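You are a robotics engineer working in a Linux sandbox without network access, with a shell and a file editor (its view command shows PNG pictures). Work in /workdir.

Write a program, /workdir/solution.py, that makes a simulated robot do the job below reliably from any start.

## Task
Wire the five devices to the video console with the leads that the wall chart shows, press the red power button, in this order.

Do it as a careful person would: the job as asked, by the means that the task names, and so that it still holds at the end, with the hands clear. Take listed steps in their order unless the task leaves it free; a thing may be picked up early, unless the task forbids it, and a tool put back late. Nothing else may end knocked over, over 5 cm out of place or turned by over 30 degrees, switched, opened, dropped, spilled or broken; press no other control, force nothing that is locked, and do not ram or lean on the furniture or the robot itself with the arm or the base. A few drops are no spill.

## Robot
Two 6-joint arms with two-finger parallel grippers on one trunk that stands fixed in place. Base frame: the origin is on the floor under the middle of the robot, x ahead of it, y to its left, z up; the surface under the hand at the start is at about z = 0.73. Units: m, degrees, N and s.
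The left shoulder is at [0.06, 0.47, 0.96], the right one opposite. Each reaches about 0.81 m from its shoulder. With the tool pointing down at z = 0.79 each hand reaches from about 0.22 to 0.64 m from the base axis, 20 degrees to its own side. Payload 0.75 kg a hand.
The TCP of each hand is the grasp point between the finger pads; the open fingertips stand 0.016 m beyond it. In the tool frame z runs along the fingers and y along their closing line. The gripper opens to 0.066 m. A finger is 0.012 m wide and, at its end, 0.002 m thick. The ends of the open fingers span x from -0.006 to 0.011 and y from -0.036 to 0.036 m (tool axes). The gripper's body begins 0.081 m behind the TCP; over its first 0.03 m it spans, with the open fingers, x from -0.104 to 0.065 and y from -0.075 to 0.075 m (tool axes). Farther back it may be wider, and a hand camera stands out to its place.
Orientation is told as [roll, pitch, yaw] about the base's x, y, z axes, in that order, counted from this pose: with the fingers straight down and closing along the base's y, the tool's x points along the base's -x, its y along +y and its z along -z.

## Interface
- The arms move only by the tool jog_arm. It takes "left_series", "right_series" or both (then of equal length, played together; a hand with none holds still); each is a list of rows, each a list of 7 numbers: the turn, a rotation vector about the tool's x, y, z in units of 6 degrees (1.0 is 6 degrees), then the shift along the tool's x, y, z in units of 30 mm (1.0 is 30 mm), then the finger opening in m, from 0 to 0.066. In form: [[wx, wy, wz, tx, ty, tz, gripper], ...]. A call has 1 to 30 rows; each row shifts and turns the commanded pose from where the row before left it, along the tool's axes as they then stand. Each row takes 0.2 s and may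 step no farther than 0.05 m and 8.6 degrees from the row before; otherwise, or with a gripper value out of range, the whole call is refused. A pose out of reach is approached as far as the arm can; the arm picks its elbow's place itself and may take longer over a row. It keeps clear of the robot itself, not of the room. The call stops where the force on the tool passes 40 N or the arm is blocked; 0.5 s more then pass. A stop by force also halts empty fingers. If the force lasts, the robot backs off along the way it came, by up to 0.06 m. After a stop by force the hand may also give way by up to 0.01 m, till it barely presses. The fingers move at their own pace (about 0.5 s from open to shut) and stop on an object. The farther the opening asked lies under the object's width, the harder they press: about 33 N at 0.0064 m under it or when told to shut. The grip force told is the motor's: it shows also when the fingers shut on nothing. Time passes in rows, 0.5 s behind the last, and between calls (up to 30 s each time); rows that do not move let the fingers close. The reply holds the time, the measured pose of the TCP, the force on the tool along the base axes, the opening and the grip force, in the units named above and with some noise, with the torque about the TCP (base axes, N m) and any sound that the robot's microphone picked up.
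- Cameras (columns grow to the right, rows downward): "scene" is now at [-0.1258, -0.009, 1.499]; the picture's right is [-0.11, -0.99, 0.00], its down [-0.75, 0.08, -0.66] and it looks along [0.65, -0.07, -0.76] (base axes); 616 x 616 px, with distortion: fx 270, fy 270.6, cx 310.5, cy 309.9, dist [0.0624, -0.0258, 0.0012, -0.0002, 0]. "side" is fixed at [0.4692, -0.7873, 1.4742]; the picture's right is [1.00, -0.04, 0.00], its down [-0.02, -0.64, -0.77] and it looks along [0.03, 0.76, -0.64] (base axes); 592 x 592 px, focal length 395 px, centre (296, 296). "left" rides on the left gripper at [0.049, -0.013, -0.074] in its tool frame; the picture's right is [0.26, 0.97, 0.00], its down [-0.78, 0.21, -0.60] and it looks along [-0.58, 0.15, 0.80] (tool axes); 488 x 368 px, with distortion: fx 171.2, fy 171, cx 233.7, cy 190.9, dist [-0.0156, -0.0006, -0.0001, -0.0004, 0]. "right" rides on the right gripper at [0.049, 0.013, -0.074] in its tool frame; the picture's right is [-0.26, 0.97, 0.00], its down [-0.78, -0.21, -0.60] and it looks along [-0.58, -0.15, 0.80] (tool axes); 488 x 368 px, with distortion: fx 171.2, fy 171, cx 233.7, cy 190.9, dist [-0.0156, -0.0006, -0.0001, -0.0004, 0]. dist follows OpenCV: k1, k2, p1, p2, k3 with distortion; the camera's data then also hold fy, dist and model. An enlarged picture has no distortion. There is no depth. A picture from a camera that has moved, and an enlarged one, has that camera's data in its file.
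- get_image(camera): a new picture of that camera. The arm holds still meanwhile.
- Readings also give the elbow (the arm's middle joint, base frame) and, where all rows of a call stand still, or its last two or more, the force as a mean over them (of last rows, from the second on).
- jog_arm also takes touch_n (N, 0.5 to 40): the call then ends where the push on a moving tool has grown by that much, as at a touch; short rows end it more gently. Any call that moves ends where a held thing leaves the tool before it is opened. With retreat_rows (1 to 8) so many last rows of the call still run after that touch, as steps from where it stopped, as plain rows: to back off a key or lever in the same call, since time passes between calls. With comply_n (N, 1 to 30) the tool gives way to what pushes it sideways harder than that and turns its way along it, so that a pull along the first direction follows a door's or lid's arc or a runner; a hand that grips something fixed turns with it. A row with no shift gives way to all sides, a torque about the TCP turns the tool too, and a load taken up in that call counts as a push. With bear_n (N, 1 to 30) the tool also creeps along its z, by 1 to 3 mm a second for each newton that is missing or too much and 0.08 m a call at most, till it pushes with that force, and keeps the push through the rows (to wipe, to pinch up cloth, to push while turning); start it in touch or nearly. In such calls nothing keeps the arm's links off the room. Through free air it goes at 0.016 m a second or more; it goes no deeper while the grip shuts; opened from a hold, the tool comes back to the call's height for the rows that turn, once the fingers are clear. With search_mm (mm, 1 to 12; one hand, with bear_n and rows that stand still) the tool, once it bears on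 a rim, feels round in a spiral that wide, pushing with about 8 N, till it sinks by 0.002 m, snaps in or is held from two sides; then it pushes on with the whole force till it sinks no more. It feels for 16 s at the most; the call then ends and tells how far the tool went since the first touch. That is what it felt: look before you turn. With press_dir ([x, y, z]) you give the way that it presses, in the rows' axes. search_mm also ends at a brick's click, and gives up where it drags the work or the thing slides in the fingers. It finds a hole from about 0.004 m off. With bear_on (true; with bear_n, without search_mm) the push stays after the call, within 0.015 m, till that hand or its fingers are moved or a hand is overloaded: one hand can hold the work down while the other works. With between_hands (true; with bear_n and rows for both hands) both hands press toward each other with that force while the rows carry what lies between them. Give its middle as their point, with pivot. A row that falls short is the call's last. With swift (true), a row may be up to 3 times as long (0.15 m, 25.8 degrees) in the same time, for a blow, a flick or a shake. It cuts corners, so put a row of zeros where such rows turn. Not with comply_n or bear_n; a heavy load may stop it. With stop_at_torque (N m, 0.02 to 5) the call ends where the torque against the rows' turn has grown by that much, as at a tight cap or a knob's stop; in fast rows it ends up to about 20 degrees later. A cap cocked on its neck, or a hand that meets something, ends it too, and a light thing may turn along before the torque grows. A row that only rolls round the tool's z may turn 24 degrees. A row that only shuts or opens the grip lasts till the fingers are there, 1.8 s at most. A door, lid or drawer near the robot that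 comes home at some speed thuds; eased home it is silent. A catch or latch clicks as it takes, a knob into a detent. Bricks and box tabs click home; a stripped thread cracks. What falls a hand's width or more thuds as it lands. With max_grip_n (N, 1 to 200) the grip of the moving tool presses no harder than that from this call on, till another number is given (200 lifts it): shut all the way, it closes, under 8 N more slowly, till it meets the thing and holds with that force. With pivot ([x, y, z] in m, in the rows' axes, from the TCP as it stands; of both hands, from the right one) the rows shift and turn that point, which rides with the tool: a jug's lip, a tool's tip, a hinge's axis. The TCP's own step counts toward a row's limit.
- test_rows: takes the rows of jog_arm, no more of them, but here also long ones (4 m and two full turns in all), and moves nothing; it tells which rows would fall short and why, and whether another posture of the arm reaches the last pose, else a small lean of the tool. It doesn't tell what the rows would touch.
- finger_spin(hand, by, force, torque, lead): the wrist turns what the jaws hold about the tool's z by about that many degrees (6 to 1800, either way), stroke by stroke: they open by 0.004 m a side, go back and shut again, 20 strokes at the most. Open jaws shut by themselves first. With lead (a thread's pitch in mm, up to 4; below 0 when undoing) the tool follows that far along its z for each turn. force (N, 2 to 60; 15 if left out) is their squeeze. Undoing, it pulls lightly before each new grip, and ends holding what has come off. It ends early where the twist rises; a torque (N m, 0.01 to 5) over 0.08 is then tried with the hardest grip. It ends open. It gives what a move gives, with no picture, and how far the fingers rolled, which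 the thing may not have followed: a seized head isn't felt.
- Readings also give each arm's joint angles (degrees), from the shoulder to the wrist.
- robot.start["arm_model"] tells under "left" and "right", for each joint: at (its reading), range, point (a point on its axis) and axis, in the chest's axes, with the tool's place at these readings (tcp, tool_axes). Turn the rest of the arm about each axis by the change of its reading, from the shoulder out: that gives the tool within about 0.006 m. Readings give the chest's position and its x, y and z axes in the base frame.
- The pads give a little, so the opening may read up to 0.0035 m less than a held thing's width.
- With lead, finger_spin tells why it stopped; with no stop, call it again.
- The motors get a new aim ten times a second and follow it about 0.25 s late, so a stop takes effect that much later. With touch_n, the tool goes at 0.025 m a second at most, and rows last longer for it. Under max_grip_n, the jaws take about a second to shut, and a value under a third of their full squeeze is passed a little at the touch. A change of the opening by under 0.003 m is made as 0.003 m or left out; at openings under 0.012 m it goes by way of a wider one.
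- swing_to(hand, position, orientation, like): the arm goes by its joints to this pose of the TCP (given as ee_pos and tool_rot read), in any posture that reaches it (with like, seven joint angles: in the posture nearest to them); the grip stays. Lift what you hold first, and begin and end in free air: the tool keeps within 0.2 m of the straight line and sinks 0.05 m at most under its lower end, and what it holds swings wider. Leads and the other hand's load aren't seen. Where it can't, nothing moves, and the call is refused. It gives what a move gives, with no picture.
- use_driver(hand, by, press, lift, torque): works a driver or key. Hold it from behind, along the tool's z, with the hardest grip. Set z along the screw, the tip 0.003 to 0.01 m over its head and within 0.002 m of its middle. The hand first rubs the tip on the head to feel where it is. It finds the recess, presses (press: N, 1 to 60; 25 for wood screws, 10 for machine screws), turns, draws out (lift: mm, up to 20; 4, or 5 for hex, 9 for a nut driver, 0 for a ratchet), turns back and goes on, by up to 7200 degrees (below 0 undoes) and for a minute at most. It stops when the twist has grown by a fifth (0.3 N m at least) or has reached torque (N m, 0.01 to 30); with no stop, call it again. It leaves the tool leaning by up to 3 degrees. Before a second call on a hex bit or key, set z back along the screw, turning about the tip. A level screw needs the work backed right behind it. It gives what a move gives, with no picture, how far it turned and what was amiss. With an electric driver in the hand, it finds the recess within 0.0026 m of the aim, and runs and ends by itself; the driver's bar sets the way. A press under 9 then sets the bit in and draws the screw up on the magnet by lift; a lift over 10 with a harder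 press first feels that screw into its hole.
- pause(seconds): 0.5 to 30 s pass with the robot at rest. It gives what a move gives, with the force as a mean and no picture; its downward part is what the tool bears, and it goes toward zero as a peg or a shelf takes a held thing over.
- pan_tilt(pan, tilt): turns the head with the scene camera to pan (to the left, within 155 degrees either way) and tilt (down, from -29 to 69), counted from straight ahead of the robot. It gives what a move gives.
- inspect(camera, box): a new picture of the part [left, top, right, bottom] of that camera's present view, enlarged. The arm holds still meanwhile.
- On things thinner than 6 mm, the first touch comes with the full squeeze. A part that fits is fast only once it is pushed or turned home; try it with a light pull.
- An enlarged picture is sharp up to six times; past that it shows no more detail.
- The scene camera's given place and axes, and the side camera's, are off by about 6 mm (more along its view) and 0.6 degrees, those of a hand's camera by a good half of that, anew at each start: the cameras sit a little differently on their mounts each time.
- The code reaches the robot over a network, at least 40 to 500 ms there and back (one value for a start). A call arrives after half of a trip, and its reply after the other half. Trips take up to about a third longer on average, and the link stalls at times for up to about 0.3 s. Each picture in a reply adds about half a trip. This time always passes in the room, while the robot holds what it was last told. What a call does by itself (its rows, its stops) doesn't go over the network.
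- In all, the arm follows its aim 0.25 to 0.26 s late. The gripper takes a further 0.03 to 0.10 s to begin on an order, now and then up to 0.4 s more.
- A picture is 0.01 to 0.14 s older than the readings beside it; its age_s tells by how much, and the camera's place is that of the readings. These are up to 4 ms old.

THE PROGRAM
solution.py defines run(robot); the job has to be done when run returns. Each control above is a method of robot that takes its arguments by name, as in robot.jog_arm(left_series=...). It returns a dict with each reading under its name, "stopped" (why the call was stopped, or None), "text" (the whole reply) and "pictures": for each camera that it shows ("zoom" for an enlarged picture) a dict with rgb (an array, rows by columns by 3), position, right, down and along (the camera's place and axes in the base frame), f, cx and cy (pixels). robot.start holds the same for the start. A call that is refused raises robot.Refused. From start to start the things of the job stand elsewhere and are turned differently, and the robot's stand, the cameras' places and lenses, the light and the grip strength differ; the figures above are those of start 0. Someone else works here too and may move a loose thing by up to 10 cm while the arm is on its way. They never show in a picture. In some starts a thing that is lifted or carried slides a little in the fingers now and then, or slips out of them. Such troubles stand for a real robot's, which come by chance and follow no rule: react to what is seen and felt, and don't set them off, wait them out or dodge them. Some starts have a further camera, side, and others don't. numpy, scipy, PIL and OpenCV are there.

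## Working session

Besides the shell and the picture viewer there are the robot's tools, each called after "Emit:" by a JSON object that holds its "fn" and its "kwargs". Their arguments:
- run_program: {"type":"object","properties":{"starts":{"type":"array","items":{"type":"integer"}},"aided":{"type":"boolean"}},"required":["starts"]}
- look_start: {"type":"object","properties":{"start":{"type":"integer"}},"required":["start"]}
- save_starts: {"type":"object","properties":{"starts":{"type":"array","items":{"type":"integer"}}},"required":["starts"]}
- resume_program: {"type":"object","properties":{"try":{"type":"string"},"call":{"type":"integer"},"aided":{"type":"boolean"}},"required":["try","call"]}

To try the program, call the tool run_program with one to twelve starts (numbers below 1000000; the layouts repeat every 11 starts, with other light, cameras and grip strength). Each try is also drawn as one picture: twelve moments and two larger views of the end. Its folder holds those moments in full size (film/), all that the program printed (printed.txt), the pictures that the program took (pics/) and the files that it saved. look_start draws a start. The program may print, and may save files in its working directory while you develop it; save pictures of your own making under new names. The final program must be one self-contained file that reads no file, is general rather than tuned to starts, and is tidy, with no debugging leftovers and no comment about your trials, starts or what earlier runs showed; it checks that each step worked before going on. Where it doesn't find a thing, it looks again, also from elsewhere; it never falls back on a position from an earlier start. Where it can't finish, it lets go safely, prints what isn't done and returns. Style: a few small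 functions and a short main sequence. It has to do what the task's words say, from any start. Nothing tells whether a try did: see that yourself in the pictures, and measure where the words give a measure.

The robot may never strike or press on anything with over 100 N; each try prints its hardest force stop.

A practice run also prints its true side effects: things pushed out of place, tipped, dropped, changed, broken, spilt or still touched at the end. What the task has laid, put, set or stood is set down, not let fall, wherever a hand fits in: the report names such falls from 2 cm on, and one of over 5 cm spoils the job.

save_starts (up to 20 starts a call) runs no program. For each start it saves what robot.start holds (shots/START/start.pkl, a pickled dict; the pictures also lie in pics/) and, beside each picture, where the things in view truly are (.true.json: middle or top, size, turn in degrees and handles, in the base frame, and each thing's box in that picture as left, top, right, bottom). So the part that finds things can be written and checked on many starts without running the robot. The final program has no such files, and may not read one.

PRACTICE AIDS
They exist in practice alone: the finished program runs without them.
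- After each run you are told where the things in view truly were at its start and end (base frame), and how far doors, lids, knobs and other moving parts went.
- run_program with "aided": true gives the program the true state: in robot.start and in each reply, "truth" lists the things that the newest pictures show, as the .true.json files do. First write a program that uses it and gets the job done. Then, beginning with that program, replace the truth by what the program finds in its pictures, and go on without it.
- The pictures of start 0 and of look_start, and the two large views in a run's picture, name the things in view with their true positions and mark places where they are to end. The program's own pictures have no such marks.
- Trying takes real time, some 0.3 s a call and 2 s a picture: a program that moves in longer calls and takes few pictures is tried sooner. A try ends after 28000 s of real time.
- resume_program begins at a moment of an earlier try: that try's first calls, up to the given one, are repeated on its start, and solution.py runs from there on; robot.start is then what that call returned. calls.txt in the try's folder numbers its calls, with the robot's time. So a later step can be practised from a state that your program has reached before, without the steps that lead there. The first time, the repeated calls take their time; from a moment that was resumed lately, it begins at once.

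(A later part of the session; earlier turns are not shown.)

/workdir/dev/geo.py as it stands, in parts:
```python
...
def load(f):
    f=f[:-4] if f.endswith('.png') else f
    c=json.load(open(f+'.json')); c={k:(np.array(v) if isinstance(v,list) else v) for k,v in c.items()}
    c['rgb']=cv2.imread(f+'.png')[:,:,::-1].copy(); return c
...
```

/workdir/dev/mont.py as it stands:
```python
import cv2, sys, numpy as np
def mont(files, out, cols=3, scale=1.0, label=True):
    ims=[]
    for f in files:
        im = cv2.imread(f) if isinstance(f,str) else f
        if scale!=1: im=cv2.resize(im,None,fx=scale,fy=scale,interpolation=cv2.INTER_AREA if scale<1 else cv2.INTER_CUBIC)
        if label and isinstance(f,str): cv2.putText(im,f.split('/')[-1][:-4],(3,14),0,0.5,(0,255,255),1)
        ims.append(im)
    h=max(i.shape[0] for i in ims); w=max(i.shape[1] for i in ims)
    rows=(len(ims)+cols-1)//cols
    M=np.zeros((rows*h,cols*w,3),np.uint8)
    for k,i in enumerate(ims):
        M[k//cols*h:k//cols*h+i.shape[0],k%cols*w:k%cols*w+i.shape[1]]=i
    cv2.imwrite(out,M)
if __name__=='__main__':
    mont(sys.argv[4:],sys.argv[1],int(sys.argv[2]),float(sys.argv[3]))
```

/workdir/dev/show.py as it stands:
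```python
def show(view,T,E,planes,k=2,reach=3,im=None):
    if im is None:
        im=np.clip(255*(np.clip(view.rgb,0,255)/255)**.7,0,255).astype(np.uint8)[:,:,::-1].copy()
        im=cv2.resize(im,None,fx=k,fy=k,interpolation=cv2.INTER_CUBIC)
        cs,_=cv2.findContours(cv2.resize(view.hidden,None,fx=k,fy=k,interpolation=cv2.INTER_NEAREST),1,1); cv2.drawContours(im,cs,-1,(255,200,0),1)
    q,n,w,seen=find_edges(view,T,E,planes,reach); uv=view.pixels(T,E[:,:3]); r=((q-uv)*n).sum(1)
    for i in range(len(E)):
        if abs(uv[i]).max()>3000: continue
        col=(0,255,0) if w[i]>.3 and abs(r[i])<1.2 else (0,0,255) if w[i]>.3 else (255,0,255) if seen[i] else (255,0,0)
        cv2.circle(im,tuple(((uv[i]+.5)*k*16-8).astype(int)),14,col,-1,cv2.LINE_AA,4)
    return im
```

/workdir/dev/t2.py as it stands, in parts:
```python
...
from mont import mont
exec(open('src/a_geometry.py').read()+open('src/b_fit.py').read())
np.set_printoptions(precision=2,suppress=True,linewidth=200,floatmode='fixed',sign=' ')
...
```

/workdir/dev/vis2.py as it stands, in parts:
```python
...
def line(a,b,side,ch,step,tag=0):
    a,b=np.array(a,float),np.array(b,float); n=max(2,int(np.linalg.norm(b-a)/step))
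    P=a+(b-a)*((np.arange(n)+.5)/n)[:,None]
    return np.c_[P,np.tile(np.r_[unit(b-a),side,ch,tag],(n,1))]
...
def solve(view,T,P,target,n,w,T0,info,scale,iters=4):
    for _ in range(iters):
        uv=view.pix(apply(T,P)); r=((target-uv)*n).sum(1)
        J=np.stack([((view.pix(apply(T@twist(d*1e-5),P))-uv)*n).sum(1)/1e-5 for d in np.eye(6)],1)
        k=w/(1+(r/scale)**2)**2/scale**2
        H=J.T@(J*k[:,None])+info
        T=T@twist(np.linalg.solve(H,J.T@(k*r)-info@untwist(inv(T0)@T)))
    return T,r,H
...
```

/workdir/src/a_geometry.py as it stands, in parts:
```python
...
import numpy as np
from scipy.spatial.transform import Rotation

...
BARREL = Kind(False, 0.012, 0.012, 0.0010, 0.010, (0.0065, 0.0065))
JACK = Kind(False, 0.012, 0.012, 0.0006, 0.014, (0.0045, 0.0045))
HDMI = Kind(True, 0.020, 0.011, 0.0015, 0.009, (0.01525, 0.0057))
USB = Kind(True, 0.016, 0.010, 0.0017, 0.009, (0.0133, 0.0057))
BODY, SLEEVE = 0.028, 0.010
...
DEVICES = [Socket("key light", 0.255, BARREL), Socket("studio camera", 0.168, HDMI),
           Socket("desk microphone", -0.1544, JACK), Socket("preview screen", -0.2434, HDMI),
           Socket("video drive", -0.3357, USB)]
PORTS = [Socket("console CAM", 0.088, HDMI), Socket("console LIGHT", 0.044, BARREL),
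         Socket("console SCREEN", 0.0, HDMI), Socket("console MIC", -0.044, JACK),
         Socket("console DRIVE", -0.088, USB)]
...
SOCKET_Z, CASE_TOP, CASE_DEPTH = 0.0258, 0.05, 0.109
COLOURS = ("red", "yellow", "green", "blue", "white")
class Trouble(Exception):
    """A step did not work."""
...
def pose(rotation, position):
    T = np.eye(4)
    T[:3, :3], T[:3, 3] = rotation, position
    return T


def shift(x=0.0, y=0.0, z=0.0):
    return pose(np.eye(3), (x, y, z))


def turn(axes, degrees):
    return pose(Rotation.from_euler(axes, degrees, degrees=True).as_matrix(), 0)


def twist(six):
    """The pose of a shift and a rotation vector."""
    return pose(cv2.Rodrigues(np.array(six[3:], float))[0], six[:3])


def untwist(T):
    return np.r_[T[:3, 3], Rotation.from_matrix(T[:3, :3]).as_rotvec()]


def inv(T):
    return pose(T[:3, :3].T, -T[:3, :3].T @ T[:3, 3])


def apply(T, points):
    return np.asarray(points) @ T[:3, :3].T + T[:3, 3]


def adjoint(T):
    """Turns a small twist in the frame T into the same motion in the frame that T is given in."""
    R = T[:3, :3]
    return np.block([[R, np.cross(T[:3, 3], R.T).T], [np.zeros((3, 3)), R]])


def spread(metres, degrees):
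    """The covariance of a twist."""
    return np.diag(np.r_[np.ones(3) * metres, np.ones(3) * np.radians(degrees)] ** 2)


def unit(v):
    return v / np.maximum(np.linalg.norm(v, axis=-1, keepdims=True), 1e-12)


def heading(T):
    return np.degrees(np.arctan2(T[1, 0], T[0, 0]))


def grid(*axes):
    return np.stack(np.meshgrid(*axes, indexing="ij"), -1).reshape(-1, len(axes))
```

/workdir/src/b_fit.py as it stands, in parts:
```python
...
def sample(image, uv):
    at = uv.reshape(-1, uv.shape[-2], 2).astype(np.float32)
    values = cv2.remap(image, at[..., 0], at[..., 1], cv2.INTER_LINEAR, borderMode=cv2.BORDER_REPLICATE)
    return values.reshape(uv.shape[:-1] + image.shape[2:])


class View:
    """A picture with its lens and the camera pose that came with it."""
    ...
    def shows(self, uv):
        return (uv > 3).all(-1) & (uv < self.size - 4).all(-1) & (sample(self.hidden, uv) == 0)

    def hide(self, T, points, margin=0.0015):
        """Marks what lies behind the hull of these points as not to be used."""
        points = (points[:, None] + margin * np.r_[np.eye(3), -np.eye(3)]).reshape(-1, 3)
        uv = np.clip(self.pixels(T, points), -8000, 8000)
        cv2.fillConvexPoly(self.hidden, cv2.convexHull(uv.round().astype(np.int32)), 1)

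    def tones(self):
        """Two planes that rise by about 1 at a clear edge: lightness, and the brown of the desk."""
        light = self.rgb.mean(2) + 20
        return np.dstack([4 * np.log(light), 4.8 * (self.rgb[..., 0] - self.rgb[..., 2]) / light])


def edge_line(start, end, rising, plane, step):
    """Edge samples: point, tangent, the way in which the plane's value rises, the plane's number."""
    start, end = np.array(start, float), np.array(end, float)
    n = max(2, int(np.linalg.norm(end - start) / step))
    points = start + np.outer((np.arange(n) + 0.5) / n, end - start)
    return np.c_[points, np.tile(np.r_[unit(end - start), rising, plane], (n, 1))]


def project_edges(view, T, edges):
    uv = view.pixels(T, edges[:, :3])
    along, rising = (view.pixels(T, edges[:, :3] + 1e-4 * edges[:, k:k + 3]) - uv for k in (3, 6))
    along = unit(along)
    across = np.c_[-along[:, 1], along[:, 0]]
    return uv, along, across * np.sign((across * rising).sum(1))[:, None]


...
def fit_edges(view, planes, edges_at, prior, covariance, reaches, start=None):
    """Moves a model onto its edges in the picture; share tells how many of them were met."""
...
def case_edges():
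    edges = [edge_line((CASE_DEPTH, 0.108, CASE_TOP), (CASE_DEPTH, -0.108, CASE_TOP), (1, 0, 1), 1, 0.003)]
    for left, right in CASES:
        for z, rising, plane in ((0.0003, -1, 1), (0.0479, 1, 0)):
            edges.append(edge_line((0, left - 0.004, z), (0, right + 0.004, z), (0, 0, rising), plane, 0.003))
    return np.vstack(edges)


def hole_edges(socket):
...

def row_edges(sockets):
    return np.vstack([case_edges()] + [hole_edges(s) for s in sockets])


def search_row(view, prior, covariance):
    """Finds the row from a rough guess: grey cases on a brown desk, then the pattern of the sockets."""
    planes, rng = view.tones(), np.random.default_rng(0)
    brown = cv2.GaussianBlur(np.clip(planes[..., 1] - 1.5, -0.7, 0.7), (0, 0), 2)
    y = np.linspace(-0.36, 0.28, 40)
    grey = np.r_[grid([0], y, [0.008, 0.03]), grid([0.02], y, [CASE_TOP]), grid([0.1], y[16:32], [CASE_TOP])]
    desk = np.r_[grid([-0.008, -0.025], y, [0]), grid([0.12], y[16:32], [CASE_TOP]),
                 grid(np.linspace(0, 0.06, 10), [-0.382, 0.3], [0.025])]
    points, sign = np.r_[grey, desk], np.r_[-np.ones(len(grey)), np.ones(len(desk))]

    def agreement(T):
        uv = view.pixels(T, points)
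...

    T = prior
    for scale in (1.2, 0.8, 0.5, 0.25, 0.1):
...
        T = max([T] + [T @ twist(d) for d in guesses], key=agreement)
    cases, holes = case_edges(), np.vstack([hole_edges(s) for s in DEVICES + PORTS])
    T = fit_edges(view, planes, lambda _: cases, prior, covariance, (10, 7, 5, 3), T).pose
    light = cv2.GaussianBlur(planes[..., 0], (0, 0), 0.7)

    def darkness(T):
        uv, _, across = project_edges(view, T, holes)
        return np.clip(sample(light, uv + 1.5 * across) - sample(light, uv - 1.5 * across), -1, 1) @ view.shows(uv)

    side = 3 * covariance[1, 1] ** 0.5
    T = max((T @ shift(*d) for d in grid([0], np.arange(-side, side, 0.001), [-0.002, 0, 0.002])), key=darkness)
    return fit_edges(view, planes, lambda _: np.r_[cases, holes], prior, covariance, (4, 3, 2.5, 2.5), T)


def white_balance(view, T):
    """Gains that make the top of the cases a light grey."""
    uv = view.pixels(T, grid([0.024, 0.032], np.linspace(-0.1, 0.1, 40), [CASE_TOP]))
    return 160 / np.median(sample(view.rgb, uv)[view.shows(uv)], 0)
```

View /workdir/tmp/a.png

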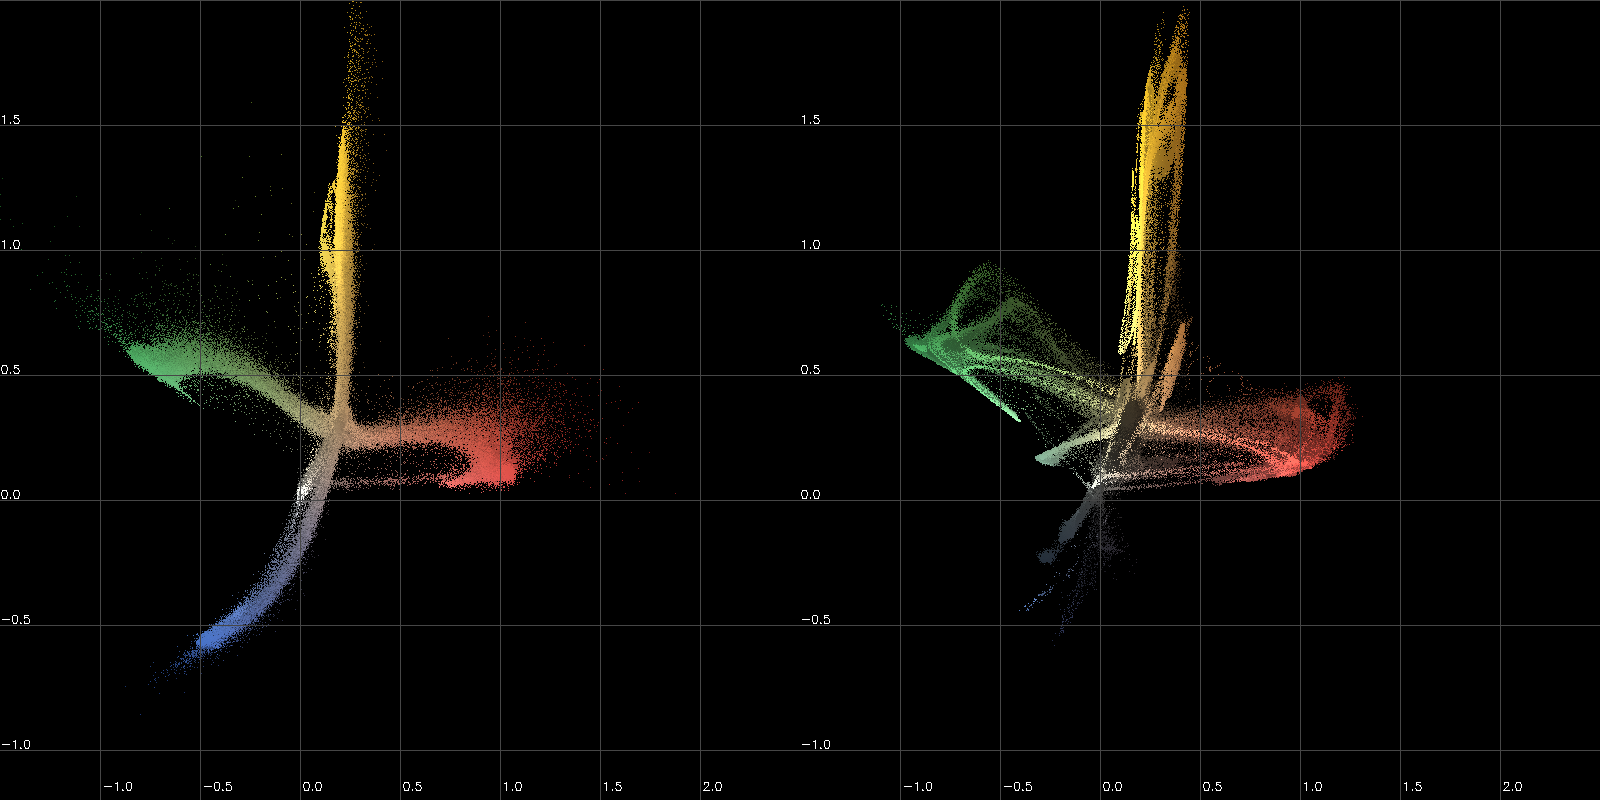

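```bash
cd /workdir; cat > src/c_things.py <<'E'
# ---------------------------------------------------------------- leads, chart and fingers

def likeness(rgb, colour):
    """0 on the desk, 1 on a lead of this colour."""
    red, green, blue = np.moveaxis(np.log(cv2.GaussianBlur(rgb, (0, 0), 0.6) + 12), -1, 0)
    a, b = red - green, green - blue
    tests = {"red": [(a - 0.25) / 0.6],
             "yellow": [(b - 0.4) / 0.6, (a + 0.2) / 0.3],
             "green": [(0.1 - a) / 0.65, b / 0.4],
             "blue": [(0.05 - b) / 0.5, (0.1 - a) / 0.4],
             "white": [1.3 - np.hypot(a, b - 0.04) / 0.22, (blue - 4.2) / 0.6]}
    return np.clip(np.min(tests[colour], 0), 0, 1)


class DeskMap:
    """The desk from above, a millimetre to the pixel."""

    def __init__(self, views, T, low, high):
        x, y = (np.arange(a, b, 0.001) for a, b in zip(low, high))
        self.low, self.rgb = np.array(low), np.zeros((len(x), len(y), 3), np.float32)
        for view in views:
            uv = view.pixels(T, grid(x, y, [0.0055]).reshape(len(x), len(y), 3))
            self.rgb = np.where(view.shows(uv)[..., None], sample(view.rgb, uv), self.rgb)
        self.layers = {colour: likeness(self.rgb, colour) for colour in COLOURS}

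    def at(self, layer, points):
        return sample(layer, (points[..., 1::-1] - self.low[::-1]) * 1000)

    def plugs(self, colour, kind):
        """The poses of the plugs of this colour, the clearest first."""
        layer, half = self.layers[colour], kind.width / 2
        blobs = cv2.GaussianBlur(layer, (0, 0), 4)
        peaks = np.argwhere((blobs == cv2.dilate(blobs, np.ones((13, 13)))) & (blobs > 0.45))
        along, across = np.linspace(-0.012, 0.012, 7), np.linspace(-1, 1, 4)
        inside = np.r_[grid(along, across * (half - 0.0015)), grid(np.linspace(-0.017, -0.034, 10), [0])]
        outside = np.r_[grid(along, [-half - 0.003, half + 0.003]), grid([0.02, 0.022, 0.025], across * 0.004),
                        grid([-0.021, -0.025], [-0.0065, 0.0065])]

        def scores(places):
            spin, middle = np.exp(1j * np.radians(places[:, 2:])), places[:, :1] + 1j * places[:, 1:2]
            spots = [middle + spin * (points @ [1, 1j]) for points in (inside, outside)]
            lit, unlit = (self.at(layer, np.dstack([s.real, s.imag])).mean(1) for s in spots)
            return lit - unlit

        found, near = [], np.linspace(-1, 1, 9)
        for peak in peaks[np.argsort(-blobs[tuple(peaks.T)])][:40]:
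            best = np.r_[self.low + peak / 1000, 0]
            for metres, angles in ((0.008, np.arange(-180, 180, 8)), (0.002, near * 6)):
                places = best + grid(near * metres, near * metres, angles)
                best = places[scores(places).argmax()]
            found.append((scores(best[None])[0], *best))
        plugs = []
        for score, x, y, angle in sorted(found, reverse=True):
            plug = shift(x, y, kind.height / 2) @ turn("z", angle) @ shift(BODY / 2)
            if score > 0.45 and all(np.hypot(*(middle_of(p) - (x, y))) > 0.011 for p in plugs):
                plugs.append(plug)
        return plugs


def middle_of(plug):
    return apply(plug, (-BODY / 2, 0, 0))[:2]


def turned_part(profile):
    angles = np.arange(48) * np.pi / 24
    return np.array([(x, r * np.cos(a), r * np.sin(a)) for x, r in profile for a in angles])


def plug_parts(kind):
    """Points on the body, the sleeve and the nose of a plug, each of them convex."""
    r, arc = kind.rounding, np.radians(np.arange(0, 91, 15))
    if kind.flat:
        a, b = grid(arc, arc).T
        corner = r * np.c_[np.sin(a), np.cos(a) * np.cos(b), np.cos(a) * np.sin(b)] - r
        corner += np.array([BODY, kind.width, kind.height]) / 2
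        body = np.vstack([corner * signs for signs in grid(*[(-1, 1)] * 3)]) - (BODY / 2, 0, 0)
    else:
        body = turned_part([(x + way * r * (np.sin(a) - 1), kind.width / 2 + r * (np.cos(a) - 1))
                            for x, way in ((-BODY, -1), (0, 1)) for a in arc])
    nose = grid([0, kind.nose], *np.outer(kind.hole, (-0.45, 0.45)))
    return body, turned_part([(-BODY, 0.004), (-BODY - SLEEVE, 0.00275)]), nose


def plug_edges(view, T, parts):
    """The outline of a plug's body and sleeve, as seen in this view."""
    pixels = [view.pixels(T, part).astype(np.float32) for part in parts]
    hulls = [cv2.convexHull(uv, returnPoints=False)[:, 0] for uv in pixels]
    cable = cv2.convexHull(view.pixels(T, turned_part([(-BODY - SLEEVE, 0.002), (-0.05, 0.003)])).astype(np.float32))
    covers, edges = [uv[hull] for uv, hull in zip(pixels, hulls)] + [cable], []
    for k in (0, 1):
        ring = np.r_[hulls[k], hulls[k][0]]
        run = np.r_[0, np.cumsum(np.linalg.norm(np.diff(pixels[k][ring], axis=0), axis=1))]
        stops = np.arange(0, run[-1], max(3, run[-1] / 150))
        points = np.array([np.interp(stops, run, column) for column in parts[k][ring].T]).T
        along = unit(np.diff(parts[k][ring], axis=0))[np.searchsorted(run, stops, "right") - 1]
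        free = [all(cv2.pointPolygonTest(c, tuple(uv), True) < -2 for c in covers[:k] + covers[k + 1:])
                for uv in view.pixels(T, points).tolist()]
        edges.append(np.c_[points, along, unit(parts[k].mean(0) - points), 0 * stops][free])
    return np.vstack(edges)


def fit_plug(view, colour, kind, prior, covariance, reaches):
    parts, planes = plug_parts(kind), np.dstack([likeness(view.rgb, colour)] * 2)
    return fit_edges(view, planes, lambda T: plug_edges(view, T, parts), prior, covariance, reaches)


def read_chart(view, T):
    """Follows the coloured lines from the device boxes down to the console bar. Gives each colour's sockets."""
    z, y = np.arange(0.36, 0.02, -0.001), np.arange(0.35, -0.4, -0.001)
    wall = sample(view.rgb, view.pixels(T, grid([0.26], y, z).reshape(len(y), len(z), 3))).transpose(1, 0, 2).copy()
    dark = (wall.max(2) < 0.6 * np.median(wall.max(2))).astype(np.uint8)
    dark = cv2.morphologyEx(dark, cv2.MORPH_OPEN, np.ones((3, 3)))
    boxes = cv2.connectedComponentsWithStats(dark)[2][1:]
    left, bar, width = max(boxes, key=lambda b: b[2] * (20 < b[3] < 80))[:3]
    ends = {}
    for colour in COLOURS[:4]:
        lines = likeness(wall, colour)[max(bar - 110, 0):bar, left:left + width] > 0.5
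        rows = np.nonzero(lines.sum(1) > 1)[0]
        if len(rows) > 20:
            ends[colour] = [int(5 * np.median(np.nonzero(lines[part])[1]) / width) for part in (rows[:8], rows[-8:])]
    spare = [set(range(5)) - set(taken) for taken in zip(*ends.values())]
    if len(ends) < 4 or any(len(s) != 1 for s in spare):
        raise Trouble("the wall chart could not be read")
    ends["white"] = [s.pop() for s in spare]
    wiring = {colour: [DEVICES[device], PORTS[port]] for colour, (device, port) in ends.items()}
    if any(device.kind != port.kind for device, port in wiring.values()):
        raise Trouble("the wall chart does not agree with the sockets")
    return wiring


FINGER = [np.array([(0.006, 0, 0.016), (-0.006, 0, 0.016), (0.006, 0.002, 0.016), (-0.03, 0.004, -0.058),
                    (0.019, 0.005, -0.045), (0.019, 0.028, -0.045), (-0.03, 0.03, -0.058)]),
          np.array([(0.024, 0.006, -0.046), (0.024, 0.029, -0.046), (0.02, 0.04, -0.07), (-0.03, 0.004, -0.058),
                    (-0.03, 0.008, -0.085), (-0.03, 0.04, -0.085), (0.02, 0.008, -0.07)])]
FINGER_LINES = [((0.006, -0.0002, 0.016), (-0.0012, -0.0002, 0.016), (0, -1, 0)),
                ((-0.0012, -0.0002, 0.016), (-0.0146, 0.0037, -0.02), (0, -1, 0)),
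                ((0.0075, 0.0035, 0.0177), (0.0145, 0.0166, -0.015), (1, 0, 1))]


def fit_fingers(view, prior, opening):
    """Finds the tool in a hand camera's frame by the outline of its open fingers."""
    edges = []
    for side in ((1, -1, 1), (1, 1, 1)):
        for start, end, rising in FINGER_LINES:
            start, end = (np.array([start, end]) + (0, opening / 2, 0)) * side
            edges.append(edge_line(0.87 * start + 0.13 * end, 0.1 * start + 0.9 * end, np.multiply(rising, side), 0, 0.001))
    edges, planes = np.vstack(edges), view.tones()
    light = cv2.GaussianBlur(planes[..., 0], (0, 0), 1)

    def contrast(T):
        uv, _, across = project_edges(view, T, edges)
        return np.clip(sample(light, uv + 2.5 * across) - sample(light, uv - 2.5 * across), -2, 4).sum()

    steps = np.arange(-0.012, 0.0121, 0.001)
    start = max((shift(*d) @ prior for d in grid(steps, steps, [-0.004, 0, 0.004])), key=contrast)
    eye = adjoint(inv(prior))
    return fit_edges(view, planes, lambda _: edges, prior, eye @ spread(0.004, 0.4) @ eye.T, (6, 5, 4, 3, 3), start)


E
cat > dev/t3.py <<'E'
import sys,pickle,time; sys.path.insert(0,'dev')
from mont import mont
exec(''.join(open('src/'+f).read() for f in('a_geometry.py','b_fit.py','c_things.py')))
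exec(open('dev/show.py').read())
np.set_printoptions(precision=1,suppress=True,linewidth=200,floatmode='fixed',sign=' ')
S=pickle.load(open('tmp/scenefits.pkl','rb')); KIND=dict(red=HDMI,blue=HDMI,white=USB,green=JACK,yellow=BARREL); ims=[];fi=[]
for s in range(11):
    d=pickle.load(open(f'runs/007_start{s}/survey.pkl','rb')); T,g=S[s]; t=time.time()
    try: w=read_chart(View(d['scene']['pictures']['scene'],g),T); ch=[(c[0],a.name[0],b.name[8]) for c,(a,b) in w.items()]
    except Trouble as e: ch=e
    m=DeskMap([View(d[k]['pictures']['zoom'],g) for k in('left','right')],T,(-.33,-.46),(0,.38))
    tr=d['all']['truth']; b=[x['centre'] for x in tr if 'button' in x['name']][0]; o=np.array([.527,b[1]+.07]); errs=[];n=[]
    im=np.clip(m.rgb[::-1,::-1,::-1]*1.3,0,255).astype(np.uint8).copy()
    for c in COLOURS:
        P=m.plugs(c,KIND[c]); n.append(len(P))
        for p in P:
            ctr=apply(p,[(KIND[c].nose-.038)/2,0,0])[:2]; x=min((x for x in tr if x['name']==c+' plug'),key=lambda x:np.hypot(*(x['centre'][:2]-o-ctr)))
            errs.append(np.r_[(ctr+o-x['centre'][:2])*1e3,heading(p)-x['yaw']-90])
            q=(apply(p,[[0,0,0],[-.028,0,0]])[:,:2]-m.low)*1000; q=(np.array(m.rgb.shape[:2])-1-q)[:,::-1].astype(int); cv2.line(im,tuple(q[0]),tuple(q[1]),(0,0,0)); cv2.circle(im,tuple(q[0]),2,(255,0,255),-1)
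    errs=np.array(errs); print(s,n,errs.mean(0),errs.std(0),abs(errs).max(0),round(time.time()-t,1),''.join(map(''.join,ch)) if type(ch)==list else ch); ims.append(im)
    for side in('left','right'):
        v=View(d['h'+side[0]]['pictures'][side]); r=d['r']; st=d['start']
        tp=lambda r:pose(turn('xyz',r[side+'_tool_rot'])[:3,:3]@np.diag([-1,1,-1]),r[side+'_ee_pos'])
        v0=View(st['pictures'][side]); nom=inv(v0.pose)@tp(st)
        f=fit_fingers(v,nom,.0659); f0=fit_fingers(v0,nom,.0659); k=np.r_[[1e3]*3,[57.3]*3]
        print('    ',side,untwist(inv(nom)@f.pose)*k,round(f.share,2),untwist(inv(f0.pose)@f.pose)*k,round(f0.share,2))
mont(ims[:8],'tmp/a.png',2)
E
python3 dev/t3.py
```

```text
0 [2, 2, 2, 2, 0] [ 1.9  0.4 -1.2] [ 0.5  1.3  1.5] [ 2.5  2.3  3.5] 0.5 the wall chart could not be read
     left [-3.3 -1.5  3.3  0.0 -0.0  0.0] 0.96 [-0.0  0.0  0.0 -0.0 -0.0  0.1] 1.0
     right [-0.7  0.9  3.7  0.1  0.1 -0.2] 0.85 [ 0.0 -0.0  0.1  0.0 -0.0 -0.0] 1.0
1 [2, 11, 2, 2, 0] [-57.8 -27.4 -72.9] [ 67.5  34.9  86.2] [ 177.5  116.0  194.5] 0.5 the wall chart could not be read
     left [ 5.9  1.4 -6.0 -0.2  0.1  0.3] 0.7 [-0.5  0.7  1.5 -0.1  0.0  0.2] 0.97
     right [ 3.1  2.3 -2.8 -0.0  0.0 -0.1] 0.73 [ 2.6  2.7 -6.4 -0.0 -0.0  0.0] 0.99
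2 [2, 3, 2, 2, 0] [-20.6  -4.6 -12.4] [ 65.4  13.8  31.5] [ 205.5   43.5  101.5] 0.5 the wall chart could not be read
     left [-0.7  1.3  0.5 -0.0  0.0  0.1] 0.98 [ 0.0  0.1 -0.1  0.0 -0.0  0.1] 1.0
     right [-1.7 -0.3  0.3 -0.2 -0.0  0.2] 0.75 [-0.0  0.1  0.1  0.0 -0.0  0.1] 0.98
3 [2, 5, 2, 2, 0] [-30.0  10.2  45.8] [ 61.1  20.5  74.4] [ 194.5   69.5  185.0] 0.5 the wall chart could not be read
     left [ 1.2  0.6  3.9  0.0  0.1 -0.2] 1.0 [ 0.0 -0.0  0.0  0.0  0.0 -0.0] 1.0
     right [-2.9 -2.9  0.3 -0.1  0.0  0.1] 0.8 [-0.0 -0.0  0.3 -0.0  0.0 -0.0] 0.98
4 [2, 2, 2, 2, 0] [ 2.4  0.2 -0.5] [ 0.9  1.5  1.4] [ 4.0  3.0  2.5] 0.5 the wall chart could not be read
     left [ 1.6  2.7 -0.7 -0.1  0.1  0.1] 0.99 [ 0.0 -0.0 -0.1  0.0 -0.0 -0.0] 1.0
     right [ 4.8  1.1 -5.1  0.0  0.1 -0.1] 0.81 [-0.0  0.1 -0.1  0.0 -0.1  0.1] 1.0
5 [2, 3, 2, 2, 0] [-3.1  2.2 18.9] [ 14.7   6.6  53.8] [  44.5   20.5  171.0] 0.4 the wall chart could not be read
     left [-0.5  1.5 -6.1 -0.1 -0.0  0.1] 0.94 [-0.0  0.0  0.1 -0.0  0.1  0.0] 0.98
     right [ 4.7 -0.7  2.0 -0.0  0.2  0.1] 0.84 [ 0.0  0.0  0.0  0.0 -0.0  0.0] 0.98
6 [2, 3, 2, 2, 0] [ -3.1  -0.2 -18.2] [ 15.0   1.5  53.3] [  45.5    3.2  169.0] 0.5 the wall chart could not be read
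     left [-1.2  3.4  1.3 -0.1  0.0  0.1] 0.98 [ 0.0  0.0 -0.0  0.0  0.0  0.0] 1.0
     right [ 0.6  2.2  0.0 -0.1  0.0 -0.0] 0.78 [-0.1 -0.0  0.3 -0.0  0.0 -0.0] 0.93
7 [2, 8, 2, 3, 0] [-56.5 -19.7 -34.9] [ 72.9  28.3  82.9] [ 195.0   85.1  182.5] 0.6 the wall chart could not be read
     left [ 2.8 -2.0 -4.1 -0.1 -0.0  0.2] 0.92 [-0.0 -0.0  0.0  0.0  0.0 -0.0] 1.0
     right [ 2.8 -1.1 -3.0  0.1  0.1 -0.2] 0.82 [-0.1  0.0  0.1  0.0  0.0  0.0] 1.0
8 [2, 6, 2, 2, 0] [-36.5  -4.7  -9.9] [ 66.7  12.7  74.8] [ 206.0   46.0  168.0] 0.5 the wall chart could not be read
     left [ 0.8  0.5 -6.1 -0.1 -0.1  0.1] 0.98 [ 0.0  0.0 -0.0  0.0  0.0  0.0] 1.0
     right [-1.6  0.9 -0.4 -0.1  0.0  0.1] 0.78 [-0.0  0.0  0.0 -0.0  0.0  0.1] 0.98
9 [2, 3, 2, 2, 0] [ -2.7  -0.5 -18.3] [ 14.0   1.2  53.6] [  42.0    2.0  170.0] 0.5 the wall chart could not be read
     left [-1.6 -2.9 -1.6 -0.1  0.0  0.2] 0.82 [-0.0 -0.0  0.0 -0.0 -0.1 -0.0] 1.0
     right [ 7.4  2.7 -4.0 -0.1  0.1  0.1] 0.77 [-0.0  0.0  0.0  0.0 -0.0  0.1] 0.96
10 [2, 3, 2, 2, 0] [ -0.6  -1.4 -21.8] [  7.6   4.6  61.4] [  22.0   14.0  195.5] 0.5 the wall chart could not be read
     left [-1.5  3.1  4.5  0.2  0.1 -0.4] 0.98 [ 0.0  0.0 -0.1 -0.0  0.0  0.0] 0.98
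     right [ 0.9  2.2  2.4  0.0  0.0 -0.2] 0.83 [ 0.0 -0.0  0.2  0.0  0.0 -0.0] 1.0
```

```bash
cd /workdir; cat > dev/t4.py <<'E'
import sys,pickle,time; sys.path.insert(0,'dev')
from mont import mont
exec(''.join(open('src/'+f).read() for f in('a_geometry.py','b_fit.py','c_things.py')))
exec(open('dev/show.py').read())
S=pickle.load(open('tmp/scenefits.pkl','rb')); ims=[]
s=1
d=pickle.load(open(f'runs/007_start{s}/survey.pkl','rb')); T,g=S[s]
m=DeskMap([View(d[k]['pictures']['zoom'],g) for k in('left','right')],T,(-.33,-.46),(0,.38))
u=lambda a:np.clip(a,0,255).astype(np.uint8)
ims+=[u(m.rgb[::-1,::-1,::-1]),u(np.dstack([m.layers[c][::-1,::-1]*255 for c in('white','yellow','red')]))]
view=View(d['scene']['pictures']['scene'],g)
z, y = np.arange(0.36, 0.02, -0.001), np.arange(0.35, -0.4, -0.001)
wall = sample(view.rgb, view.pixels(T, grid([0.26], y, z).reshape(len(y), len(z), 3))).transpose(1, 0, 2).copy()
ims+=[u(wall[:,:,::-1]),np.hstack([d['h'+k]['pictures'][n]['rgb'][:,30:450,::-1] for k,n in(('l','left'),('r','right'))])]
mont(ims,'tmp/a.png',2)
print(m.rgb[200,100],m.rgb[230,300])
E
python3 dev/t4.py
```

```text
[ 34.642357  57.42508  103.769196] [203.74222 201.79868 192.85988]
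```

View /workdir/tmp/a.png

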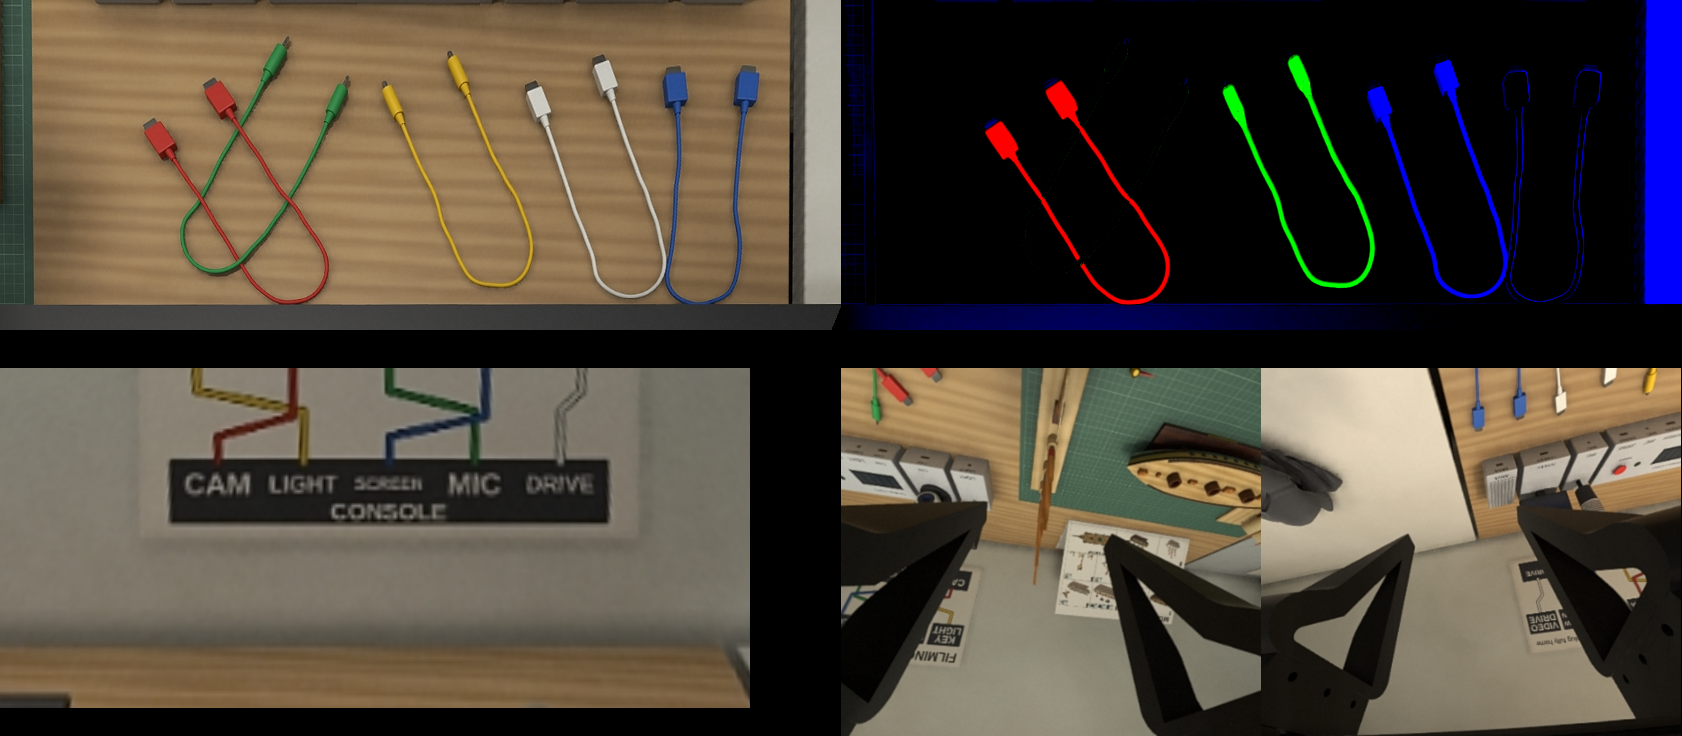

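```bash
cd /workdir; python3 - <<'E'
s=open('src/c_things.py').read()
s=s.replace('''        blobs = cv2.GaussianBlur(layer, (0, 0), 4)
        peaks = np.argwhere((blobs == cv2.dilate(blobs, np.ones((13, 13)))) & (blobs > 0.45))
        along, across = np.linspace(-0.012, 0.012, 7), np.linspace(-1, 1, 4)
        inside = np.r_[grid(along, across * (half - 0.0015)), grid(np.linspace(-0.017, -0.034, 10), [0])]
''','''        blobs = cv2.GaussianBlur(layer, (0, 0), 4) - 0.6 * cv2.GaussianBlur(layer, (0, 0), 20)
        peaks = np.argwhere((blobs == cv2.dilate(blobs, np.ones((13, 13)))) & (blobs > 0.42))
        along, across = np.linspace(-0.012, 0.012, 7), np.array([-1, -0.8, 0.8, 1])
        inside = np.r_[grid(along, across * (half - 0.0012)), grid(np.linspace(-0.017, -0.032, 8), [0])]
''').replace("score > 0.45","score > 0.5")
s=s.replace("np.arange(0.36, 0.02, -0.001), np.arange(0.35, -0.4, -0.001)","np.arange(0.5, 0.06, -0.001), np.arange(0.35, -0.4, -0.001)").replace("grid([0.26], y, z)","grid([0.35], y, z)")
s=s.replace("[max(bar - 110, 0):bar,","[max(bar - width // 3, 0):bar,")
open('src/c_things.py','w').write(s)
s=open('src/b_fit.py').read()
a=s.index('def row_edges'); b=s.index('def white_balance')
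s=s[:a]+'''def search_row(view, prior, covariance):
    """Improves a rough guess at the row's pose: the cases are grey and the desk round them is brown."""
    brown = cv2.GaussianBlur(np.clip(view.tones()[..., 1] - 1.5, -0.7, 0.7), (0, 0), 2)
    y = np.linspace(-0.36, 0.28, 40)
    grey = np.r_[grid([0], y, [0.008, 0.03]), grid([0.02], y, [CASE_TOP]), grid([0.1], y[16:32], [CASE_TOP])]
    desk = np.r_[grid([-0.008, -0.025], y, [0]), grid([0.12], y[16:32], [CASE_TOP]),
                 grid(np.linspace(0, 0.06, 10), [-0.382, 0.3], [0.025])]
    points, sign = np.r_[grey, desk], np.r_[-np.ones(len(grey)), np.ones(len(desk))]

    def agreement(T):
        uv = view.pixels(T, points)
        return sample(brown, uv) @ (sign * view.shows(uv))

    T, rng = prior, np.random.default_rng(0)
    for scale in (1.2, 0.8, 0.5, 0.25, 0.1):
        guesses = rng.multivariate_normal(np.zeros(6), covariance * scale ** 2, 600)
        T = max([T] + [T @ twist(d) for d in guesses], key=agreement)
    return T


def fit_row(view, prior, covariance, sockets, start=None):
    """Fits the long edges of the cases, slides along them onto the open sockets, and fits both."""
    planes, cases, eye = view.tones(), case_edges(), inv(prior)[:3, 3]
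    cases = cases[abs(cases[:, 1] - eye[1]) < max(0.25, 1.3 * np.hypot(eye[0], eye[2]))]
    holes = np.vstack([hole_edges(s) for s in sockets] + [cases[:1]])
    T = fit_edges(view, planes, lambda _: cases, prior, covariance, (9, 6, 4), start).pose
    light = cv2.GaussianBlur(planes[..., 0], (0, 0), 0.7)

    def darkness(T):
        uv, _, across = project_edges(view, T, holes)
        return np.clip(sample(light, uv + 1.5 * across) - sample(light, uv - 1.5 * across), -1, 1) @ view.shows(uv)

    side = 3 * covariance[1, 1] ** 0.5
    slides = grid([0], sorted(np.arange(-side, side, 0.0007), key=abs), [0, -0.001, 0.001])
    T = max((T @ shift(*d) for d in slides), key=darkness)
    return fit_edges(view, planes, lambda _: np.r_[cases, holes], prior, covariance, (4, 3, 2.5, 2.5), T)


'''+s[b:]
open('src/b_fit.py','w').write(s)
E
python3 dev/t3.py | grep -v "^  "
cat > src/d_arm.py <<'E'
# ---------------------------------------------------------------- an arm

OPEN, TILT = 0.066, 30
DOWN = np.diag([-1.0, 1.0, -1.0, 1.0])
JOINTS = [0, 1, 3, 4, 5, 6]


def leaning(tilt):
    """The tool with its fingers down, leaning forward by this angle."""
    return turn("y", -tilt) @ DOWN


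class Chain:
    """The kinematics of an arm's six joints."""

    def __init__(self, model, chest):
        self.at, self.limits = np.radians(model["at"])[JOINTS], np.radians(model["range"])[JOINTS]
        self.points, self.axes = np.array(model["point"])[JOINTS] + chest, unit(np.array(model["axis"])[JOINTS])
        self.tool = pose(Rotation.from_matrix(np.array(model["tool_axes"]).T).as_matrix(), np.add(model["tcp"], chest))

    def forward(self, joints):
        """The tool's pose, and its twist for a turn of each joint."""
        T, screws = np.eye(4), []
        for axis, point, angle in zip(self.axes, self.points, joints - self.at):
            screws.append(adjoint(T) @ np.r_[np.cross(point, axis), axis])
            T = T @ shift(*point) @ twist(np.r_[0, 0, 0, axis * angle]) @ shift(*-point)
        T = T @ self.tool
        return T, adjoint(inv(T)) @ np.array(screws).T

    def inverse(self, target, joints):
        for _ in range(30):
            T, slopes = self.forward(joints)
            miss = untwist(inv(T) @ target)
            if abs(miss).max() < 1e-5:
                break
            step = np.linalg.solve(slopes.T @ slopes + 1e-5 * np.eye(6), slopes.T @ miss)
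            joints = joints + step * min(1, 0.4 / abs(step).max())
        return joints


class Arm:
    """Moves a tool in the row frame. What its camera sees of the row tells how far off its readings are."""

    def __init__(self, robot, side):
        self.robot, self.side, self.sign = robot, side, 1 if side == "left" else -1
        self.chain = Chain(robot.start["arm_model"][side], robot.start["chest position"])
        self.read(robot.start)
        self.aim, self.opening, self.seen_from = self.reading, OPEN, self.reading
        self.camera = View(robot.start["pictures"][side])
        self.told_mount = self.mount = inv(self.camera.pose) @ self.reading
        self.row, self.gains, self.calibrated = np.eye(4), 1.0, False
        self.errors = np.zeros(18)
        self.doubt = block_diag(np.eye(6) * np.radians(2) ** 2, spread(0.003, 0.7), spread(0.01, (0.2, 0.2, 0.6)))

    def read(self, reply):
        def value(name):
            return np.array(reply[f"{self.side}_{name}"])

        self.reading = shift(*value("ee_pos")) @ turn("xyz", value("tool_rot")) @ DOWN
        self.joints = np.radians(value("joint angles"))[JOINTS]
        self.force, self.width = value("force"), value("grip_width")

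    def true_pose(self, reading, joints):
        """The errors are offsets of the joints, of the tool and of the row."""
        bend = inv(self.chain.forward(joints)[0]) @ self.chain.forward(joints + self.errors[:6])[0]
        return twist(self.errors[12:]) @ inv(self.row) @ reading @ bend @ twist(self.errors[6:12])

    @property
    def tool(self):
        return self.true_pose(self.reading, self.joints)

    def reading_for(self, target):
        reading, joints = self.reading, self.joints
        for _ in range(3):
            reading = reading @ inv(self.true_pose(reading, joints)) @ target
            joints = self.chain.inverse(reading, joints)
        return reading

    def jog(self, aims, pace=0.03, still=2, **options):
        """Takes the commanded pose through these aims. Tells why it was stopped, if it was."""
        rows = []
        for aim in aims:
            way = untwist(inv(self.aim) @ aim)
            n = int(max(np.linalg.norm(way[:3]) / pace, np.degrees(np.linalg.norm(way[3:])) / 6)) + 1
            stops = [twist(way * k / n) for k in range(n + 1)]
            rows += [untwist(inv(a) @ b) for a, b in zip(stops, stops[1:])]
            self.aim = aim
        rows = [[*np.degrees(r[3:]) / 6, *r[:3] / 0.03, self.opening] for r in rows + [np.zeros(6)] * still]
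        for k in range(0, len(rows), 30):
            reply = self.robot.jog_arm(**{f"{self.side}_series": np.array(rows[k:k + 30]).tolist()}, **options)
            self.read(reply)
            if reply["stopped"]:
                self.aim = self.reading
                return reply["stopped"]
        return None

    def move(self, *targets, pace=0.03):
        stopped = self.jog([self.reading_for(t) for t in targets], pace)
        if stopped:
            raise Trouble(f"the {self.side} arm was {stopped}")

    def trim(self, target, tolerance=0.001, tries=4):
        """Takes up what the soft joints have left of a move."""
        for _ in range(tries):
            miss = inv(self.tool) @ target
            if np.linalg.norm(miss[:3, 3]) < tolerance:
                break
            self.jog([self.aim @ miss])

    def grip(self, opening):
        self.opening = opening
        self.jog([], still=4)

    def park(self):
        self.jog([self.aim @ inv(self.aim) @ shift(0.33, 0.41 * self.sign, 1.03) @ leaning(TILT)], 0.04)

    def picture(self, around=None):
        """A picture from the hand, whole or enlarged round these points of the tool frame."""
        if around is None:
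            picture = self.robot.get_image(camera=self.side)["pictures"][self.side]
        else:
            uv, size = self.camera.pixels(self.mount, around), self.camera.size
            half = size * np.clip((np.ptp(uv, axis=0) / size).max() / 2, 0.11, 0.45)
            middle = np.clip((uv.min(0) + uv.max(0)) / 2, half, size - half)
            box = np.r_[middle - half, middle + half].astype(int).tolist()
            picture = self.robot.inspect(camera=self.side, box=box)["pictures"]["zoom"]
        view = View(picture, self.gains)
        self.reading = view.pose @ self.told_mount
        return view

    def hide_fingers(self, view, margin=0.0015):
        for part in FINGER:
            for side in ((1, -1, 1), (1, 1, 1)):
                view.hide(self.mount, (part + (0, self.width / 2, 0)) * side, margin)

    def locate(self, view, sockets, search=False):
        """Corrects the arm's errors by the row in this view, as a Kalman filter."""
        way = np.linalg.norm(self.reading[:3, 3] - self.seen_from[:3, 3])
        self.doubt[6:12, 6:12] += spread(min(0.0001 + 0.01 * way, 0.0015), min(0.03 + 3 * way, 0.4))
        self.seen_from, tool = self.reading, self.tool
        slopes = -np.c_[adjoint(tool) @ self.chain.forward(self.joints + self.errors[:6])[1], adjoint(tool), np.eye(6)]
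        prior, covariance = self.mount @ inv(tool), slopes @ self.doubt @ slopes.T
        fit = fit_row(view, prior, covariance, sockets, search_row(view, prior, covariance) if search else None)
        if fit.share < 0.55:
            return False
        gain = self.doubt @ slopes.T @ np.linalg.inv(covariance)
        for _ in range(3):
            self.errors = self.errors + gain @ untwist(self.tool @ inv(self.mount) @ fit.pose)
        self.doubt -= gain @ (covariance - fit.covariance) @ gain.T
        return True

    def calibrate(self):
        """Finds how the camera sits on the hand, then looks at the row from three places."""
        looks, fingers = [], []
        for x, y, z, tilt in ((-0.19, 0.16, 0.24, 0), (-0.14, 0.1, 0.16, 15), (-0.11, 0.2, 0.12, TILT)):
            self.move(shift(x, y * self.sign, z) @ leaning(tilt))
            view = self.picture()
            fingers.append(fit_fingers(view, self.told_mount, self.width))
            looks.append((view, self.reading, self.joints))
        best = max(fingers, key=lambda fit: fit.share)
        self.mount, found = best.pose, 0
        for view, self.reading, self.joints in looks:
            self.hide_fingers(view)
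            if self.locate(view, DEVICES + PORTS, search=True):
                found, self.gains = found + 1, white_balance(view, self.mount @ inv(self.tool)) if not found else self.gains
        if best.share < 0.75 or found < 2:
            raise Trouble(f"the {self.side} hand's camera did not find its fingers and the console")
        self.calibrated = True


E
sed -i 's/^from scipy.spatial.transform import Rotation/from scipy.linalg import block_diag\nfrom scipy.spatial.transform import Rotation/' src/a_geometry.py
```

```text
0 [2, 2, 2, 2, 9] [-47.9 -33.6 -17.9] [ 65.3  58.4  58.2] [ 186.1  237.5  177.5] 0.4 the wall chart could not be read
1 [2, 4, 2, 2, 4] [-40.4 -25.0 -19.8] [ 72.0  55.6  64.2] [ 216.1  210.0  176.0] 0.4 the wall chart could not be read
2 [2, 2, 2, 2, 13] [-64.5 -29.8 -37.9] [ 73.0  69.4  77.1] [ 233.0  331.5  182.5] 0.5 the wall chart could not be read
3 [2, 3, 2, 2, 3] [-31.7 -17.9  -0.8] [ 76.8  64.2  39.4] [ 210.5  230.5  103.0] 0.4 the wall chart could not be read
4 [2, 2, 2, 2, 3] [-16.3 -20.3   7.0] [ 58.3  65.5  24.9] [ 200.6  227.5   85.5] 0.4 the wall chart could not be read
5 [2, 2, 2, 2, 3] [-13.4 -22.4   7.5] [ 49.5  70.9  24.7] [ 170.1  246.5   85.5] 0.4 the wall chart could not be read
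6 [2, 2, 2, 2, 5] [-33.7 -21.7  18.1] [ 68.9  58.5  46.4] [ 189.1  220.5  165.0] 0.4 the wall chart could not be read
7 [2, 3, 2, 3, 3] [-30.1 -27.2 -29.9] [ 60.1  68.7  71.8] [ 171.5  255.0  206.0] 0.4 the wall chart could not be read
8 [2, 3, 2, 2, 4] [-30.0 -23.1 -13.9] [ 65.0  61.5  68.0] [ 205.5  230.3  193.5] 0.4 the wall chart could not be read
9 [2, 2, 2, 2, 6] [-29.7 -25.8  -8.4] [ 60.5  59.3  47.4] [ 213.1  227.5  172.0] 0.4 the wall chart could not be read
10 [2, 2, 2, 2, 3] [-11.9 -20.8   7.8] [ 45.6  66.6  24.6] [ 156.1  231.5   85.5] 0.4 the wall chart could not be read
```

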